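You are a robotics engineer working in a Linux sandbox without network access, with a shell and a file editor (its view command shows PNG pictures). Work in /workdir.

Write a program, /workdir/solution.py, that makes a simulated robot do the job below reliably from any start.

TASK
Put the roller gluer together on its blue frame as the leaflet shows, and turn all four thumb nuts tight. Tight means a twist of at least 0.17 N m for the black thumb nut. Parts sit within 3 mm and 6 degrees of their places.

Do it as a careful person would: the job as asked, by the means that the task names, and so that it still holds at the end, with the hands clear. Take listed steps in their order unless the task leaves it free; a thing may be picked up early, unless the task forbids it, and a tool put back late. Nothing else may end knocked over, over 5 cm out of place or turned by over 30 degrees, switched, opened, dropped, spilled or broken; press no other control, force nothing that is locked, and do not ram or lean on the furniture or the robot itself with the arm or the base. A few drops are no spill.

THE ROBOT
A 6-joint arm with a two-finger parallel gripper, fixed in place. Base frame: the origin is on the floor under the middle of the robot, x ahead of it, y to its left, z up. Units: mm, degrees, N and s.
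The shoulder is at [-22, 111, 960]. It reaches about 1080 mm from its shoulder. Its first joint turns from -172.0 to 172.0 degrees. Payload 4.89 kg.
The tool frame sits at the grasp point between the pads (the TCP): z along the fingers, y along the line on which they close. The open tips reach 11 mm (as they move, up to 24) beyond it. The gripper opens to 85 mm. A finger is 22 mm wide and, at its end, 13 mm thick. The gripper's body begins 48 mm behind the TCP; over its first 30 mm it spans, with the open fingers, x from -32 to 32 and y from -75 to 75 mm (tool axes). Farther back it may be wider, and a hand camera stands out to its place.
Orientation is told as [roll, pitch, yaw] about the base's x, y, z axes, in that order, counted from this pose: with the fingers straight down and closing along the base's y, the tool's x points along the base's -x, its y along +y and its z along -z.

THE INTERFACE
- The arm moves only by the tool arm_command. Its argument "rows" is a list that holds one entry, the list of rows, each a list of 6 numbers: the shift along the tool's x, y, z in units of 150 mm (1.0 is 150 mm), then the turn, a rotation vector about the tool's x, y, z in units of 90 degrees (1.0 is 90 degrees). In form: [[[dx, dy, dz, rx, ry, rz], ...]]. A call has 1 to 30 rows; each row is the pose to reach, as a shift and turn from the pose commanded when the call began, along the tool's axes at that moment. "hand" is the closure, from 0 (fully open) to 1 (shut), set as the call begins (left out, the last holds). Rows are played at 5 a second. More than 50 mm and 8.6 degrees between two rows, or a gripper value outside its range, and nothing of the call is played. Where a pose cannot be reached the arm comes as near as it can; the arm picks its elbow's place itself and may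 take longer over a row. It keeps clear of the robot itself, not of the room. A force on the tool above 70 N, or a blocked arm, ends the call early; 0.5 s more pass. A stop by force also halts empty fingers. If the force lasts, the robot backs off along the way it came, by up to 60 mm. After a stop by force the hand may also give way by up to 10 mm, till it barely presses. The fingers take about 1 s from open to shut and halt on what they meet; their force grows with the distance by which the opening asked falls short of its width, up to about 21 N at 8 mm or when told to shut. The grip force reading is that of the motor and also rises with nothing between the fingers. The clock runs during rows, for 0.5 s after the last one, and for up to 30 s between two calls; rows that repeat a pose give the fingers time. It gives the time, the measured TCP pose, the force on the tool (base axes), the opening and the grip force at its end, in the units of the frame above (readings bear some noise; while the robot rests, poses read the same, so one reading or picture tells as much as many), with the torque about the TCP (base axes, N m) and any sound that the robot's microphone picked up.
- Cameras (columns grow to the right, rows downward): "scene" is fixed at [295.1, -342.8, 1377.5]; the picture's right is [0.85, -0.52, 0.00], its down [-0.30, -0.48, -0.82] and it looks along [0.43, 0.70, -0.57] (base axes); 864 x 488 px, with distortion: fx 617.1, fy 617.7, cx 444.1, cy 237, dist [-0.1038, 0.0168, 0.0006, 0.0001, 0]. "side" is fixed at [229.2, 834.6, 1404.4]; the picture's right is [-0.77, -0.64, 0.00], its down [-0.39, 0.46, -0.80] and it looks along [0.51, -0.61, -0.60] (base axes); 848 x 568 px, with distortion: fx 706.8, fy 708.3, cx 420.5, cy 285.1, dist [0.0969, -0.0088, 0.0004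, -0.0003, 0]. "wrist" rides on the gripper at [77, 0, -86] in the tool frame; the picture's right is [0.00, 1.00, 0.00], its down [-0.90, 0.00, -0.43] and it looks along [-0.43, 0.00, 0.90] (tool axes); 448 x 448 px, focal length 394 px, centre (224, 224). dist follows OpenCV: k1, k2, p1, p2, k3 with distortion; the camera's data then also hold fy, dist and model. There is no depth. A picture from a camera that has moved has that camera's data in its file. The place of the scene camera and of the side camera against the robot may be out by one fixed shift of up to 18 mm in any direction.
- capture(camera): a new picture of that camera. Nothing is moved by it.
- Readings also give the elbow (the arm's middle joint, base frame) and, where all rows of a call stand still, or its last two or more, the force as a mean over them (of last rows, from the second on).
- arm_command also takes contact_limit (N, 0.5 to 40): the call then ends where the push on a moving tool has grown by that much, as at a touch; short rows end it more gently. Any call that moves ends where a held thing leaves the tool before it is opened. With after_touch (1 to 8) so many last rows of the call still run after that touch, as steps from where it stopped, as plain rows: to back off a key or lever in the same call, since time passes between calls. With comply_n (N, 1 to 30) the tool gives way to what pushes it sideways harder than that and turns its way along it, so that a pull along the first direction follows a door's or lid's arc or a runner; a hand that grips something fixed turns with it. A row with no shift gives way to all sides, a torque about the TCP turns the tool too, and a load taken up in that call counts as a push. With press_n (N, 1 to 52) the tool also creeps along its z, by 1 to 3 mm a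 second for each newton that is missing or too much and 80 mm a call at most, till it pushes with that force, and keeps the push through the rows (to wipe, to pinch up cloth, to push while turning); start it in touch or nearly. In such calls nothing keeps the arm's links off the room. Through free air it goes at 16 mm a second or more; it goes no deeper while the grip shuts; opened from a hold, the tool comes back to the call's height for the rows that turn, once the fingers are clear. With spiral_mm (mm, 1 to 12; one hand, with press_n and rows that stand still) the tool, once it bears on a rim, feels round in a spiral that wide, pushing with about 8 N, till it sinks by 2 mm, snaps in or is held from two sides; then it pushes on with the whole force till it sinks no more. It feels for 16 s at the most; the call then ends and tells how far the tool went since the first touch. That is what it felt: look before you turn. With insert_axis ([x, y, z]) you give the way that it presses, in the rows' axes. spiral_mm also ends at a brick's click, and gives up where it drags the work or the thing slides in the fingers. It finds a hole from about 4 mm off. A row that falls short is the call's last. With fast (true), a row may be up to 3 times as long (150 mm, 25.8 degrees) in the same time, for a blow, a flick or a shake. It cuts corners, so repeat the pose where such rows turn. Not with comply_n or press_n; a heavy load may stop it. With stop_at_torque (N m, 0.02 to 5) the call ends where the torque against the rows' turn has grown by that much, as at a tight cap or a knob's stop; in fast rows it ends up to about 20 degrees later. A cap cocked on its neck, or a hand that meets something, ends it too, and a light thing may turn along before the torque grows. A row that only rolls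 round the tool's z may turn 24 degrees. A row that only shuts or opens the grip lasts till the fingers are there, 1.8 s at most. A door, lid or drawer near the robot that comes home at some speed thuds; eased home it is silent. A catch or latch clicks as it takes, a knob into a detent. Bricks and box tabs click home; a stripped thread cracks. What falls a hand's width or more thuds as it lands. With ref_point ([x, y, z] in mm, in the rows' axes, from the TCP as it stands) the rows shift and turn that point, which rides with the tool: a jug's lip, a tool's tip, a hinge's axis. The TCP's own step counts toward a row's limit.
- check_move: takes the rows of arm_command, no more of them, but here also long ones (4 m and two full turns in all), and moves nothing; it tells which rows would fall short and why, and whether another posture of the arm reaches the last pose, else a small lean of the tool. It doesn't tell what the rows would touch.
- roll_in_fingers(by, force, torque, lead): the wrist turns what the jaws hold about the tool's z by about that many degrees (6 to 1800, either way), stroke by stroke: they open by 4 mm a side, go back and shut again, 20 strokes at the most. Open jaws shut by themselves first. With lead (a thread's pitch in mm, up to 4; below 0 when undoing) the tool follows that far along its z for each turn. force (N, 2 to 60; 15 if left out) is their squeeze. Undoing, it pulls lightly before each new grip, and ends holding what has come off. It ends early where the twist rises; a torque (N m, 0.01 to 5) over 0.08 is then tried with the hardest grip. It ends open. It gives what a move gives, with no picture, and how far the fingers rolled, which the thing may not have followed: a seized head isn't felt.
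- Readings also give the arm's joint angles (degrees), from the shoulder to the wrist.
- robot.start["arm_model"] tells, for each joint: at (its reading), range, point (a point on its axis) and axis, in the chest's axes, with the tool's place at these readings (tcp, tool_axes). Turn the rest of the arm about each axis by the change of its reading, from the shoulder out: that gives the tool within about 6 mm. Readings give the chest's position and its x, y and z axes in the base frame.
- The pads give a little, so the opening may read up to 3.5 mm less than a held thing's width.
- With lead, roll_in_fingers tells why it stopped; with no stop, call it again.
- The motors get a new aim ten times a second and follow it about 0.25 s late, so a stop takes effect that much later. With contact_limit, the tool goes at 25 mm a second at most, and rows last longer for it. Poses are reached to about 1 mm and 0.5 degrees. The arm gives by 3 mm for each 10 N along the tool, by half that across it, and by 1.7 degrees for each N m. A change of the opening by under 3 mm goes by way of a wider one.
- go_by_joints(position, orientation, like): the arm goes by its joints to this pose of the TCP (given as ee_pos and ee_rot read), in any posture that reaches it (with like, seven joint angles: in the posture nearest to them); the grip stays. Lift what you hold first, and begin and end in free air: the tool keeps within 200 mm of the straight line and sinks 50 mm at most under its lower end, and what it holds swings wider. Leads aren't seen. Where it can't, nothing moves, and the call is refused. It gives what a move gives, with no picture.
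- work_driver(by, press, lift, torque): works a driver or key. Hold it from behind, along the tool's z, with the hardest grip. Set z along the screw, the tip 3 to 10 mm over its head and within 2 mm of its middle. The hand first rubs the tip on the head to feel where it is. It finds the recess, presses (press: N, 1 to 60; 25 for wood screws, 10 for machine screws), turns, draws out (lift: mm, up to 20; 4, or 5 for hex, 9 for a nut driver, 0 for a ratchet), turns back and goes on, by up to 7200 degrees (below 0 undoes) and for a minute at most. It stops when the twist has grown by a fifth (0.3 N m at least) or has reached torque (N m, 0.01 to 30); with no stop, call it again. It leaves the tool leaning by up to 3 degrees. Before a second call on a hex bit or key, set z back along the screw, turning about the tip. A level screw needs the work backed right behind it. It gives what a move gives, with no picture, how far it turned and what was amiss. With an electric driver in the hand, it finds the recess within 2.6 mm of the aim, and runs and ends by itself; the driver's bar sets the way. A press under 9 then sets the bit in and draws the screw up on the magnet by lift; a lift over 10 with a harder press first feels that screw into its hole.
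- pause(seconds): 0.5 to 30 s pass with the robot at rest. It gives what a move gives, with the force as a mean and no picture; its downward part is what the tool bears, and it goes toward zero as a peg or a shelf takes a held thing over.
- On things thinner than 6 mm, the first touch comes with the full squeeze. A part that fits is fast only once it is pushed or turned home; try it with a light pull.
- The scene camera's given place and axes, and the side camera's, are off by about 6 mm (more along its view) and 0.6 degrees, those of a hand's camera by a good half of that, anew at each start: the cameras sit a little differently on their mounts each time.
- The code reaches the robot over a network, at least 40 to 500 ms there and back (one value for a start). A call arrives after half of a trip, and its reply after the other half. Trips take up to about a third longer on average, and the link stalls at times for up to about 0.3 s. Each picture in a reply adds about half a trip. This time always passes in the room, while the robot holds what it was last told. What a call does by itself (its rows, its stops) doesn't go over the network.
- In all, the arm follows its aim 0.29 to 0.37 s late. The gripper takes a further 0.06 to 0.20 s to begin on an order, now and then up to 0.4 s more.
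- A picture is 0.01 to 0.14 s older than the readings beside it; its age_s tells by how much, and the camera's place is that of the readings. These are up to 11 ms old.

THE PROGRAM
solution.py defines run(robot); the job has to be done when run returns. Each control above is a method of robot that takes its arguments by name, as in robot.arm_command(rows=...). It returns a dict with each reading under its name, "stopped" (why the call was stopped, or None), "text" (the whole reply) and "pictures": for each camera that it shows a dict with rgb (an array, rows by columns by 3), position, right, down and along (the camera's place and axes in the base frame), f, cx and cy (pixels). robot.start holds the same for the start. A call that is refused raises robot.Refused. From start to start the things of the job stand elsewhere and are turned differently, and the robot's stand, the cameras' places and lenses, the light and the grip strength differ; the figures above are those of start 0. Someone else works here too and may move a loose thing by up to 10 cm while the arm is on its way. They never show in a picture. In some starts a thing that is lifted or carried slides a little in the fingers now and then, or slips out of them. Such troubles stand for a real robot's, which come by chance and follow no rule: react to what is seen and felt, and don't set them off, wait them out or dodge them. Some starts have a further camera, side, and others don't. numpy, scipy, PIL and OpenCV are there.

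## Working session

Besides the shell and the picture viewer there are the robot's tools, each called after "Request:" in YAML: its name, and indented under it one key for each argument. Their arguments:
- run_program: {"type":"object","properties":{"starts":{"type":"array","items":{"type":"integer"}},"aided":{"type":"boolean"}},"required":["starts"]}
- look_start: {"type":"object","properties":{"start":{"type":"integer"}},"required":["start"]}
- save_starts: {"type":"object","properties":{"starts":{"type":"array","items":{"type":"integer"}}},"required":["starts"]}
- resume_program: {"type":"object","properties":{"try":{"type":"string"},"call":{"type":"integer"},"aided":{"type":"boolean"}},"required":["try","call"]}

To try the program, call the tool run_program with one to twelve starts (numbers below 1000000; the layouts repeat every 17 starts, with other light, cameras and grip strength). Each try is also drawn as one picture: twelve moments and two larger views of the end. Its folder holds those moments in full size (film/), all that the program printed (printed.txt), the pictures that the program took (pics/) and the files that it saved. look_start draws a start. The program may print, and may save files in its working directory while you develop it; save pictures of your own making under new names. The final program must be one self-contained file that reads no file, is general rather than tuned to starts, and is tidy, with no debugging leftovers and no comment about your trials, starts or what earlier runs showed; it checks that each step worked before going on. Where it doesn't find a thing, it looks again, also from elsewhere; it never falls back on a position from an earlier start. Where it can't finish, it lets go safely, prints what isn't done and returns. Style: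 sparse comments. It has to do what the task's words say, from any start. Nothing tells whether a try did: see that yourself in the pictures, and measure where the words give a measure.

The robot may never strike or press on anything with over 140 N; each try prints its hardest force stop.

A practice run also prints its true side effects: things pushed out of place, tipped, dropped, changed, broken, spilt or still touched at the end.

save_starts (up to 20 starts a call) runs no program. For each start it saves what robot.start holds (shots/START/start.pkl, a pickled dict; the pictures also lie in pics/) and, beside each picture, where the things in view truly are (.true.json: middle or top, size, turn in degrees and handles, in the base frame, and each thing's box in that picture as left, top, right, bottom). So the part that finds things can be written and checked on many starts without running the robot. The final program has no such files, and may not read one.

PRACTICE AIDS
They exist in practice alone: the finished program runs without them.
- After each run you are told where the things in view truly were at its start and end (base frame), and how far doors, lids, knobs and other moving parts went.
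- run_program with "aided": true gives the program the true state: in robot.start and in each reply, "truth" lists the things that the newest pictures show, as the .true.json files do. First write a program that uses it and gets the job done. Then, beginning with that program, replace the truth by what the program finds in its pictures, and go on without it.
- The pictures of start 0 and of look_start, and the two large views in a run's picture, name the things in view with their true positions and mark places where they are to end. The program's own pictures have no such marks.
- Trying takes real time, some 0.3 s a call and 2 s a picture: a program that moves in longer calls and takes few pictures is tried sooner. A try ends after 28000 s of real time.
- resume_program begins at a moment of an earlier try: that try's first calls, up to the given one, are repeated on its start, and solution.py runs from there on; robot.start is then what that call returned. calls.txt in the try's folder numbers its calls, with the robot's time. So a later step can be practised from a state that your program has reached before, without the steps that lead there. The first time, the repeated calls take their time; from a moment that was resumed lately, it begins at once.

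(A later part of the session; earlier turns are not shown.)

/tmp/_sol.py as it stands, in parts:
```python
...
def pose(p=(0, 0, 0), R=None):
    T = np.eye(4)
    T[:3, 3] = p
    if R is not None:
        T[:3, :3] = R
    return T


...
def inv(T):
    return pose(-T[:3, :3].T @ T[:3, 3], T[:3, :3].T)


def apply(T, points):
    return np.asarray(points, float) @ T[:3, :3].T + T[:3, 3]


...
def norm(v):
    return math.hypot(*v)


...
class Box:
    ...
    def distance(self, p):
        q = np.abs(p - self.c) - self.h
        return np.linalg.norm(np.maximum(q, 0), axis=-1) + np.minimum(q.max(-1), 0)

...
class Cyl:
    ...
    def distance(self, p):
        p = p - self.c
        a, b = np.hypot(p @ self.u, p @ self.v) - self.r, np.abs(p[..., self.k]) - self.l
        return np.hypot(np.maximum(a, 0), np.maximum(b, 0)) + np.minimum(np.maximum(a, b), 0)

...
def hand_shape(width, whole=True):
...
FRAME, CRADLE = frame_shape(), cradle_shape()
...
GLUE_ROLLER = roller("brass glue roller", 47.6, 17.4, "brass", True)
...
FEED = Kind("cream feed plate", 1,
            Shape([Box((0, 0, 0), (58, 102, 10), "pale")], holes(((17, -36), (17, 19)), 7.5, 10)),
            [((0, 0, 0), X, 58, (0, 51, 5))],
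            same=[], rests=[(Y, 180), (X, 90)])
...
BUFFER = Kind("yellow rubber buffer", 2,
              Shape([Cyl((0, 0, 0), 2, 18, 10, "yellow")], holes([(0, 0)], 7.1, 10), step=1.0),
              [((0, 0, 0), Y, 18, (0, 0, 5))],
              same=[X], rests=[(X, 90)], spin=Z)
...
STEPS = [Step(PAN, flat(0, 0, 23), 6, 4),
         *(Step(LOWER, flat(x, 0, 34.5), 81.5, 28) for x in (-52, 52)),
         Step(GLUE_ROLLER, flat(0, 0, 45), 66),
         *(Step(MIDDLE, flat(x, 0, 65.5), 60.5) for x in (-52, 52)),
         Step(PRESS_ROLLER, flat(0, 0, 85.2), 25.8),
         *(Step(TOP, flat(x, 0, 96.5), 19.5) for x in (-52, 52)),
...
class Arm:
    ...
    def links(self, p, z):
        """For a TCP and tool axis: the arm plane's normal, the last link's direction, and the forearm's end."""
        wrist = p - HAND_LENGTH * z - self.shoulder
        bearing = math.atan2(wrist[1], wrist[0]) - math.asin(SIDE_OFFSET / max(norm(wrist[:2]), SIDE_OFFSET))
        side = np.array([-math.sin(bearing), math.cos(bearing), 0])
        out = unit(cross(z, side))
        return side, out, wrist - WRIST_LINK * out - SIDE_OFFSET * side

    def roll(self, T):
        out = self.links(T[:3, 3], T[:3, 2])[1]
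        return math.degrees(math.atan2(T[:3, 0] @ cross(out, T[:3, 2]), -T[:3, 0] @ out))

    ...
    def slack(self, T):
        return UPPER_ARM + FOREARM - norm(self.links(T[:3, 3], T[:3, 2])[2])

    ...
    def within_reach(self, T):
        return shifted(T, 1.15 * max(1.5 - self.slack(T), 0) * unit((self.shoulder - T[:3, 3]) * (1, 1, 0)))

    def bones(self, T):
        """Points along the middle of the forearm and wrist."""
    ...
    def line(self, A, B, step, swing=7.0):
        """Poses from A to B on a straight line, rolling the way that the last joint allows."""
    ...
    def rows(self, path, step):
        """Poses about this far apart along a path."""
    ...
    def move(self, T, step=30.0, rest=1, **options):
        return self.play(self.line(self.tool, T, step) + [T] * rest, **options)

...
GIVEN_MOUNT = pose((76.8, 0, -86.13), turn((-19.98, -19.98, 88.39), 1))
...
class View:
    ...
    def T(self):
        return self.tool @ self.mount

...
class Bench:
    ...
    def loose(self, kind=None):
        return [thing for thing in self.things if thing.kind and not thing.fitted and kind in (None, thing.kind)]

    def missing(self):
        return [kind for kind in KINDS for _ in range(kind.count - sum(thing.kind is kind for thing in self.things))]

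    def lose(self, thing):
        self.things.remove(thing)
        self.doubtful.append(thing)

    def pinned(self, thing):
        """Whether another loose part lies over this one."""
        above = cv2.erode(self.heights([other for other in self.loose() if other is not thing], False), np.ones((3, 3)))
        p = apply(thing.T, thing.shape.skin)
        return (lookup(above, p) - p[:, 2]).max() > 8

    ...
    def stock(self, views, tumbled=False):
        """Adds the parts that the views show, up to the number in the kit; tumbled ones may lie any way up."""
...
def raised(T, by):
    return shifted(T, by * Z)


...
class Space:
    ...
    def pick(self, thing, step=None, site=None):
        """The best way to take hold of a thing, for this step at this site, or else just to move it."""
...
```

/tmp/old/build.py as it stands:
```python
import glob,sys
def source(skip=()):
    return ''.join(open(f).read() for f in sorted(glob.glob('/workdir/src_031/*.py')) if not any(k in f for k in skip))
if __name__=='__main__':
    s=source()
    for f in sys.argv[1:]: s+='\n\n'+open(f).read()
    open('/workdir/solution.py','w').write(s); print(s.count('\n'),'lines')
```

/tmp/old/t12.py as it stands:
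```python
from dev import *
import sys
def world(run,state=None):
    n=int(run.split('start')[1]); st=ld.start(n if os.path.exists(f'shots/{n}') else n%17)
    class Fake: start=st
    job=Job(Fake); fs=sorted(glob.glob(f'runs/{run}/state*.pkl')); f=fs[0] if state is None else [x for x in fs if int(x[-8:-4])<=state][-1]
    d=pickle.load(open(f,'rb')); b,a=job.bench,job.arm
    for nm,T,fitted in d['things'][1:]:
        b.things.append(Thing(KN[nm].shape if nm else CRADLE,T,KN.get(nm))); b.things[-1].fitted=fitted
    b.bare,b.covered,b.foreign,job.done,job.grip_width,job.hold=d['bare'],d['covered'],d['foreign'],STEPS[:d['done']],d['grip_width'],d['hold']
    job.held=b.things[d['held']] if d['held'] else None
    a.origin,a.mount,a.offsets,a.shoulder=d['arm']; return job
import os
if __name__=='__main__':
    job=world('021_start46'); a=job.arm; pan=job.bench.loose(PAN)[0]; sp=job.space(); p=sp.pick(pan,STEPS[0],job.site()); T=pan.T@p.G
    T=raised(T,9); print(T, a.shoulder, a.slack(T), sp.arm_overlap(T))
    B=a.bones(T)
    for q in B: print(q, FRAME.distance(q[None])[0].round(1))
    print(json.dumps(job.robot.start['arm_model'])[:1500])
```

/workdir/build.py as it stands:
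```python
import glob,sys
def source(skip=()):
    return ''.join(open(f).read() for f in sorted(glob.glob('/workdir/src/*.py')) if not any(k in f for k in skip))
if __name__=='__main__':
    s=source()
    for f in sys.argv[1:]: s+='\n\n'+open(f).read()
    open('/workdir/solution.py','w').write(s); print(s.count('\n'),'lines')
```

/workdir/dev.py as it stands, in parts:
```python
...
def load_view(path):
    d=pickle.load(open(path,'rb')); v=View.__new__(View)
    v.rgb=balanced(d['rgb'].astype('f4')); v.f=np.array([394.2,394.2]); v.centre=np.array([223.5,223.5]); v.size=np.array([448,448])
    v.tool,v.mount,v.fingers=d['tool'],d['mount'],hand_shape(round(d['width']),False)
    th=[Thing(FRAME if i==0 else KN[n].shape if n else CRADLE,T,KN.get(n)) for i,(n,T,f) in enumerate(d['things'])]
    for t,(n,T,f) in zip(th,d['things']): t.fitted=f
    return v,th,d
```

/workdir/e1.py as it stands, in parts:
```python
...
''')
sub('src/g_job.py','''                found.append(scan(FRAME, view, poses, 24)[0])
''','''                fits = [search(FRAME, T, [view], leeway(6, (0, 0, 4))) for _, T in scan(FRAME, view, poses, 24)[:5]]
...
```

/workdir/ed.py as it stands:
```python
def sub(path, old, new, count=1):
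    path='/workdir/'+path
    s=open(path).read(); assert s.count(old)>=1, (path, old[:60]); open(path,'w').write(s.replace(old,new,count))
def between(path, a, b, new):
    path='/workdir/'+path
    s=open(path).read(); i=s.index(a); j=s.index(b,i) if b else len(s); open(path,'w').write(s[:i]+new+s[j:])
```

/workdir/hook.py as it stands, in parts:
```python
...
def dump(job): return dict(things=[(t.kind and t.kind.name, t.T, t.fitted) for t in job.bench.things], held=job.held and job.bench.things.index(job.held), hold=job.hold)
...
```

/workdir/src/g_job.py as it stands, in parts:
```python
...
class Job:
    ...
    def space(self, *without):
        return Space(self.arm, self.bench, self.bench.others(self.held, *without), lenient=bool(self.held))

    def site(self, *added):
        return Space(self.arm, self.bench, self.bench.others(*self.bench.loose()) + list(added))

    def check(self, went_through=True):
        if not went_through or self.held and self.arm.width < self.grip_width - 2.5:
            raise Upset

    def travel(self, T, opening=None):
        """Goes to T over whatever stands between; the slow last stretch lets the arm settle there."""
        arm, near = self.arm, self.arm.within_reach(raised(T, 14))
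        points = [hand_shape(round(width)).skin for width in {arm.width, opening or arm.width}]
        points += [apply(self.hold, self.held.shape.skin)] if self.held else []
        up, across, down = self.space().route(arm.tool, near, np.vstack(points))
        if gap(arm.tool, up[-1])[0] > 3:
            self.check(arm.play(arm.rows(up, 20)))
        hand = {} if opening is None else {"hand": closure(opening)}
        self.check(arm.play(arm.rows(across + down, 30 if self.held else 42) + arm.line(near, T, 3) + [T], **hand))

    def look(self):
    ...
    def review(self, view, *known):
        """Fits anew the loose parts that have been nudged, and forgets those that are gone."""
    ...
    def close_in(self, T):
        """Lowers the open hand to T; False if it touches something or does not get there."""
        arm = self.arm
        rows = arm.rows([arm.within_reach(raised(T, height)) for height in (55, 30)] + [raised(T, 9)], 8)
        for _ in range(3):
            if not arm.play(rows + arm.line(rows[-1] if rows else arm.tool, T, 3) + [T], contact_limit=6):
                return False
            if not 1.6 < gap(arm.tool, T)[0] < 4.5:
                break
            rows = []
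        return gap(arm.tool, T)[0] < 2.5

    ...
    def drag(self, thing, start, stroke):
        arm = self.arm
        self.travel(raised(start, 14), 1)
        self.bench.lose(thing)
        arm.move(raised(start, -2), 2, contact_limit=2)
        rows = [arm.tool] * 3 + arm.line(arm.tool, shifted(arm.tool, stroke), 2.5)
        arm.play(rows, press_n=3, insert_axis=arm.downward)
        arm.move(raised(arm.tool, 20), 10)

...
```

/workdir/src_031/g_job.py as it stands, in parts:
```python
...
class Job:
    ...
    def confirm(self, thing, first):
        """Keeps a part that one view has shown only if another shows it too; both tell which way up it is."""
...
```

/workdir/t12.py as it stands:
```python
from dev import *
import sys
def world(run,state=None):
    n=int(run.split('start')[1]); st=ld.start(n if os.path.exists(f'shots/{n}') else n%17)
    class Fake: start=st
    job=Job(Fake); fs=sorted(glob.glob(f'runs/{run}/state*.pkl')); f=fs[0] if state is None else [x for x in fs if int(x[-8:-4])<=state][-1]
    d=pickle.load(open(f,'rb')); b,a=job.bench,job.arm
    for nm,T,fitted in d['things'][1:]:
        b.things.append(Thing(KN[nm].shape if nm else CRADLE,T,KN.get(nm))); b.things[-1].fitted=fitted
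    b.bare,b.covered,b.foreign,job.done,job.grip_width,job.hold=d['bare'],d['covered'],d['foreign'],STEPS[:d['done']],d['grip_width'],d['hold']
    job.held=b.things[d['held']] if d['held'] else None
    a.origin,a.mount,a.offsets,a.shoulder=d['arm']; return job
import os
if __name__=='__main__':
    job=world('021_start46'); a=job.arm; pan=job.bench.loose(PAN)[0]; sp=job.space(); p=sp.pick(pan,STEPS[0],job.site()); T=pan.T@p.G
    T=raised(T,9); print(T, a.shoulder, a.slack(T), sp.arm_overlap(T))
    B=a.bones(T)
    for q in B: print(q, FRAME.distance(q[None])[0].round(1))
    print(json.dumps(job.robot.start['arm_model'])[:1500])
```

```bash
cd /workdir && sed -n 20,28p runs/034_start349/calls.txt | cut -c1-2500; ls runs/034_start349/state002*
```

```text
20 43.0 s arm_command
21 43.2 s capture
22 78.1 s arm_command
23 79.8 s pause
24 81.6 s arm_command
25 105.2 s arm_command
26 107.6 s arm_command
27 110.3 s arm_command
28 115.0 s arm_command
runs/034_start349/state0021.pkl
runs/034_start349/state0024.pkl
runs/034_start349/state0029.pkl
```

```bash
cd /workdir && cat > t71.py <<'E'
from t12 import *
run='034_start349'; job=world(run,21); a=job.arm; B=job.bench
v,th,d=load_view(f'runs/{run}/v011_seek.pkl')
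import json
ps=sorted(glob.glob(f'runs/{run}/pics/*wrist.json')); print(ps[:12])
j=json.load(open([p for p in ps if '021' in p][0])) if any('021' in p for p in ps) else None
print(j)
th=[t for t in B.loose(BUFFER) if norm(t.T[:2,3]-(61.7,-61.9))<5][0]
if not os.path.exists('/tmp/pull.pkl'): pickle.dump(job.space(th).drag(th),open('/tmp/pull.pkl','wb'))
print(pickle.load(open('/tmp/pull.pkl','rb')))
E
OMP_NUM_THREADS=1 python t71.py
```

```text
['runs/034_start349/pics/000_wrist.json', 'runs/034_start349/pics/003_wrist.json', 'runs/034_start349/pics/005_wrist.json', 'runs/034_start349/pics/008_wrist.json', 'runs/034_start349/pics/010_wrist.json', 'runs/034_start349/pics/014_wrist.json', 'runs/034_start349/pics/017_wrist.json', 'runs/034_start349/pics/019_wrist.json', 'runs/034_start349/pics/022_wrist.json', 'runs/034_start349/pics/024_wrist.json', 'runs/034_start349/pics/027_wrist.json', 'runs/034_start349/pics/042_wrist.json']
None
(array([[ -0.62,   0.  ,  -0.79,  62.26],
       [  0.  ,   1.  ,   0.  , -62.3 ],
       [  0.79,   0.  ,  -0.62,  31.74],
       [  0.  ,   0.  ,   0.  ,   1.  ]]), array([40.,  0.,  0.]))
```

```bash
cd /workdir && cat > t71.py <<'E'
from t12 import *
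run='034_start349'; job=world(run,21); a=job.arm; B=job.bench
j=json.load(open(f'runs/{run}/pics/027_wrist.json')); print(j)
axes=np.column_stack([j[k] for k in ('right','down','along')])
tool=a.origin@pose(j['position'],Rotation.from_matrix(axes).as_matrix())@inv(GIVEN_MOUNT)
a.reading=inv(a.origin)@tool; a.offsets=[]; a.width=85
T,stroke=pickle.load(open('/tmp/pull.pkl','rb'))
print('shoulder',a.shoulder)
def play(poses,**k):
    print('play',len(poses),k)
    for i,P in enumerate(poses):
        hs=apply(P,hand_shape(1).skin); bn=a.bones(P)
        side,out,end=a.links(P[:3,3],P[:3,2])
        print(i+1,P[:3,3].round(),'z',P[:3,2].round(2),'roll',round(a.roll(P)),'hand-frame',FRAME.distance(hs).min().round(),'hand z',hs[:,2].min().round(),'bones z',bn[:,2].min().round(),'bones-frame',FRAME.distance(bn).min().round(),'end',end.round(), 'slack',round(a.slack(P)))
    a.reading=inv(a.origin)@poses[-1]; return True
a.play=play
job.travel(raised(T,14),1)
E
OMP_NUM_THREADS=1 python t71.py; ls runs/034_start349/pics | head -30
```

```text
{'position': [504.1, 385.9, 1102.2], 'right': [-0.4823, 0.876, -0.0022], 'down': [0.8687, 0.4786, 0.1277], 'along': [0.113, 0.0596, -0.9918], 'f': 394.2, 'cx': 224.0, 'cy': 224.0, 'age_s': 0.053}
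shoulder [ 205.   -515.66  218.44]
play 25 {'hand': 0.9882352941176471}
1 [-184.  -33.  249.] z [ 0.09 -0.26 -0.96] roll 3 hand-frame 149.0 hand z 222.0 bones z 482.0 bones-frame 380.0 end [-248.  517.  290.] slack 175
2 [-165.  -35.  235.] z [ 0.02 -0.25 -0.97] roll 7 hand-frame 127.0 hand z 208.0 bones z 469.0 bones-frame 361.0 end [-213.  503.  274.] slack 205
3 [-146.  -38.  221.] z [-0.05 -0.23 -0.97] roll 11 hand-frame 103.0 hand z 193.0 bones z 456.0 bones-frame 338.0 end [-178.  489.  258.] slack 236
4 [-132.  -39.  210.] z [-0.11 -0.22 -0.97] roll 14 hand-frame 86.0 hand z 183.0 bones z 445.0 bones-frame 321.0 end [-152.  477.  244.] slack 260
5 [-118.  -41.  200.] z [-0.17 -0.21 -0.96] roll 17 hand-frame 70.0 hand z 172.0 bones z 433.0 bones-frame 306.0 end [-126.  465.  230.] slack 283
6 [-103.  -43.  189.] z [-0.23 -0.19 -0.95] roll 20 hand-frame 54.0 hand z 161.0 bones z 420.0 bones-frame 291.0 end [-100.  452.  216.] slack 306
7 [-89. -44. 179.] z [-0.29 -0.18 -0.94] roll 23 hand-frame 40.0 hand z 150.0 bones z 406.0 bones-frame 279.0 end [-75. 440. 201.] slack 328
8 [-75. -46. 168.] z [-0.35 -0.16 -0.92] roll 26 hand-frame 29.0 hand z 139.0 bones z 391.0 bones-frame 266.0 end [-50. 426. 186.] slack 349
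9 [-61. -48. 158.] z [-0.41 -0.15 -0.9 ] roll 29 hand-frame 23.0 hand z 128.0 bones z 376.0 bones-frame 248.0 end [-27. 413. 170.] slack 369
10 [-47. -49. 149.] z [-0.47 -0.13 -0.88] roll 32 hand-frame 15.0 hand z 119.0 bones z 360.0 bones-frame 234.0 end [ -4. 400. 156.] slack 388
11 [-32. -51. 147.] z [-0.52 -0.11 -0.85] roll 35 hand-frame 15.0 hand z 117.0 bones z 351.0 bones-frame 229.0 end [ 18. 387. 149.] slack 402
12 [-18. -53. 139.] z [-0.57 -0.09 -0.82] roll 38 hand-frame 22.0 hand z 110.0 bones z 337.0 bones-frame 223.0 end [ 38. 374. 136.] slack 417
13 [ -4. -54. 137.] z [-0.62 -0.08 -0.78] roll 41 hand-frame 32.0 hand z 108.0 bones z 326.0 bones-frame 224.0 end [ 58. 362. 129.] slack 428
14 [ 10. -56. 130.] z [-0.66 -0.06 -0.75] roll 44 hand-frame 23.0 hand z 102.0 bones z 311.0 bones-frame 224.0 end [ 76. 351. 118.] slack 439
15 [ 24. -58. 130.] z [-0.7  -0.04 -0.71] roll 47 hand-frame 17.0 hand z 103.0 bones z 303.0 bones-frame 232.0 end [ 93. 341. 114.] slack 446
16 [ 39. -59. 130.] z [-0.74 -0.03 -0.68] roll 50 hand-frame 18.0 hand z 104.0 bones z 294.0 bones-frame 242.0 end [110. 331. 111.] slack 451
17 [ 53. -61. 130.] z [-0.77 -0.01 -0.64] roll 53 hand-frame 22.0 hand z 106.0 bones z 285.0 bones-frame 253.0 end [126. 323. 108.] slack 454
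18 [ 62. -62.  95.] z [-0.79  0.   -0.62] roll 55 hand-frame 2.0 hand z 71.0 bones z 244.0 bones-frame 243.0 end [136. 319.  71.] slack 463
19 [ 62. -62.  60.] z [-0.79  0.   -0.62] roll 55 hand-frame 2.0 hand z 36.0 bones z 209.0 bones-frame 224.0 end [136. 319.  35.] slack 469
20 [ 62. -62.  57.] z [-0.79  0.   -0.62] roll 55 hand-frame 2.0 hand z 33.0 bones z 206.0 bones-frame 223.0 end [136. 319.  32.] slack 469
21 [ 62. -62.  54.] z [-0.79  0.   -0.62] roll 55 hand-frame 2.0 hand z 30.0 bones z 203.0 bones-frame 222.0 end [136. 319.  30.] slack 469
22 [ 62. -62.  51.] z [-0.79  0.   -0.62] roll 55 hand-frame 2.0 hand z 28.0 bones z 200.0 bones-frame 220.0 end [136. 319.  27.] slack 470
23 [ 62. -62.  49.] z [-0.79  0.   -0.62] roll 55 hand-frame 2.0 hand z 25.0 bones z 198.0 bones-frame 219.0 end [136. 319.  24.] slack 470
24 [ 62. -62.  46.] z [-0.79  0.   -0.62] roll 55 hand-frame 2.0 hand z 22.0 bones z 195.0 bones-frame 218.0 end [136. 319.  21.] slack 470
25 [ 62. -62.  46.] z [-0.79  0.   -0.62] roll 55 hand-frame 2.0 hand z 22.0 bones z 195.0 bones-frame 218.0 end [136. 319.  21.] slack 470
000_scene.json
000_scene.png
000_side.json
000_side.png
000_wrist.json
000_wrist.png
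003_wrist.json
003_wrist.png
005_wrist.json
005_wrist.png
008_wrist.json
008_wrist.png
010_wrist.json
010_wrist.png
014_wrist.json
014_wrist.png
017_wrist.json
017_wrist.png
019_wrist.json
019_wrist.png
022_wrist.json
022_wrist.png
024_wrist.json
024_wrist.png
027_wrist.json
027_wrist.png
042_wrist.json
042_wrist.png
044_wrist.json
044_wrist.png
```

```bash
cd /workdir && python - <<'E'
from ed import *
sub('src/g_job.py','''        """Goes to T over whatever stands between; the slow last stretch lets the arm settle there."""''','''        """Goes to T over whatever stands between, resting before the descent so as not to cut that corner."""''')
sub('src/g_job.py','''        self.check(arm.play(arm.rows(across + down, 30 if self.held else 42) + arm.line(near, T, 3) + [T], **hand))
''','''        rows = arm.rows(across, 30 if self.held else 42) + across[-1:] * min(len(down) - 1, 2)
        self.check(arm.play(rows + down[2:-1:3] + [near] + arm.line(near, T, 3) + [T], **hand))
''')
sub('src/g_job.py','''        self.travel(raised(start, 14), 1)
        self.bench.lose(thing)
        arm.move(raised(start, -2), 2, contact_limit=2)
''','''        self.travel(arm.within_reach(raised(start, 75)), 1)
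        self.bench.lose(thing)
        self.check(self.close_in(raised(start, 12)))
        arm.move(raised(start, -2), 2, contact_limit=2)
''')
sub('src/g_job.py','''"""Lowers the open hand to T; False''','''"""Lowers the empty hand to T; False''')
E
cat > t72.py <<'E'
from t12 import *
run='034_start356'; job=world(run,82); B=job.bench
gr=B.loose(GLUE_ROLLER)
for t in gr: B.lose(t)
vs=[]
for n in (25,26,27,28):
    v,th,d=load_view(f'runs/{run}/v{n:03d}_seek.pkl'); vs.append(v)
    job.review(v); B.stock(vs,True); print(n,[k.name for k in B.missing()],B.loose(FEED)[0].T[:3,3])
    if not B.missing(): break
t=B.loose(GLUE_ROLLER)[0]; print(t.T)
v2=load_view(f'runs/{run}/v032_seek.pkl')[0]; B.confirm(t,vs[-1],v2); t=B.loose(GLUE_ROLLER)[0]; print(t.T, B.pinned(t), job.space().pick(t,STEPS[3],job.site()))
E
OMP_NUM_THREADS=1 python t72.py; awk 'length>120' src/*.py
```

```text
25 [] [ 98.05 138.8    5.  ]
[[ -0.67  -0.74  -0.02 156.64]
 [  0.74  -0.67   0.02   8.44]
 [ -0.03   0.     1.    22.87]
 [  0.     0.     0.     1.  ]]
[[ -0.67  -0.74  -0.02 156.77]
 [  0.74  -0.67   0.02   8.17]
 [ -0.03   0.     1.    23.34]
 [  0.     0.     0.     1.  ]] False Plan(cost=np.float64(7.99104544976252), G=array([[-1.  ,  0.  ,  0.  ,  0.  ],
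       [ 0.  ,  1.  ,  0.  ,  0.  ],
       [ 0.  ,  0.  , -1.  , 13.43],
       [ 0.  ,  0.  ,  0.  ,  1.  ]]), H=array([[-1.  ,  0.  ,  0.  ,  0.  ],
       [ 0.  ,  1.  ,  0.  ,  0.  ],
       [ 0.  ,  0.  , -1.  , 13.43],
       [ 0.  ,  0.  ,  0.  ,  1.  ]]), width=np.float64(47.6), opening=np.float64(60.6), direct=np.True_)
```

```bash
cd /workdir && cp -r src src_035 && python build.py hook.py && python -c "import ast;ast.parse(open('solution.py').read())"
```

```text
2091 lines
```

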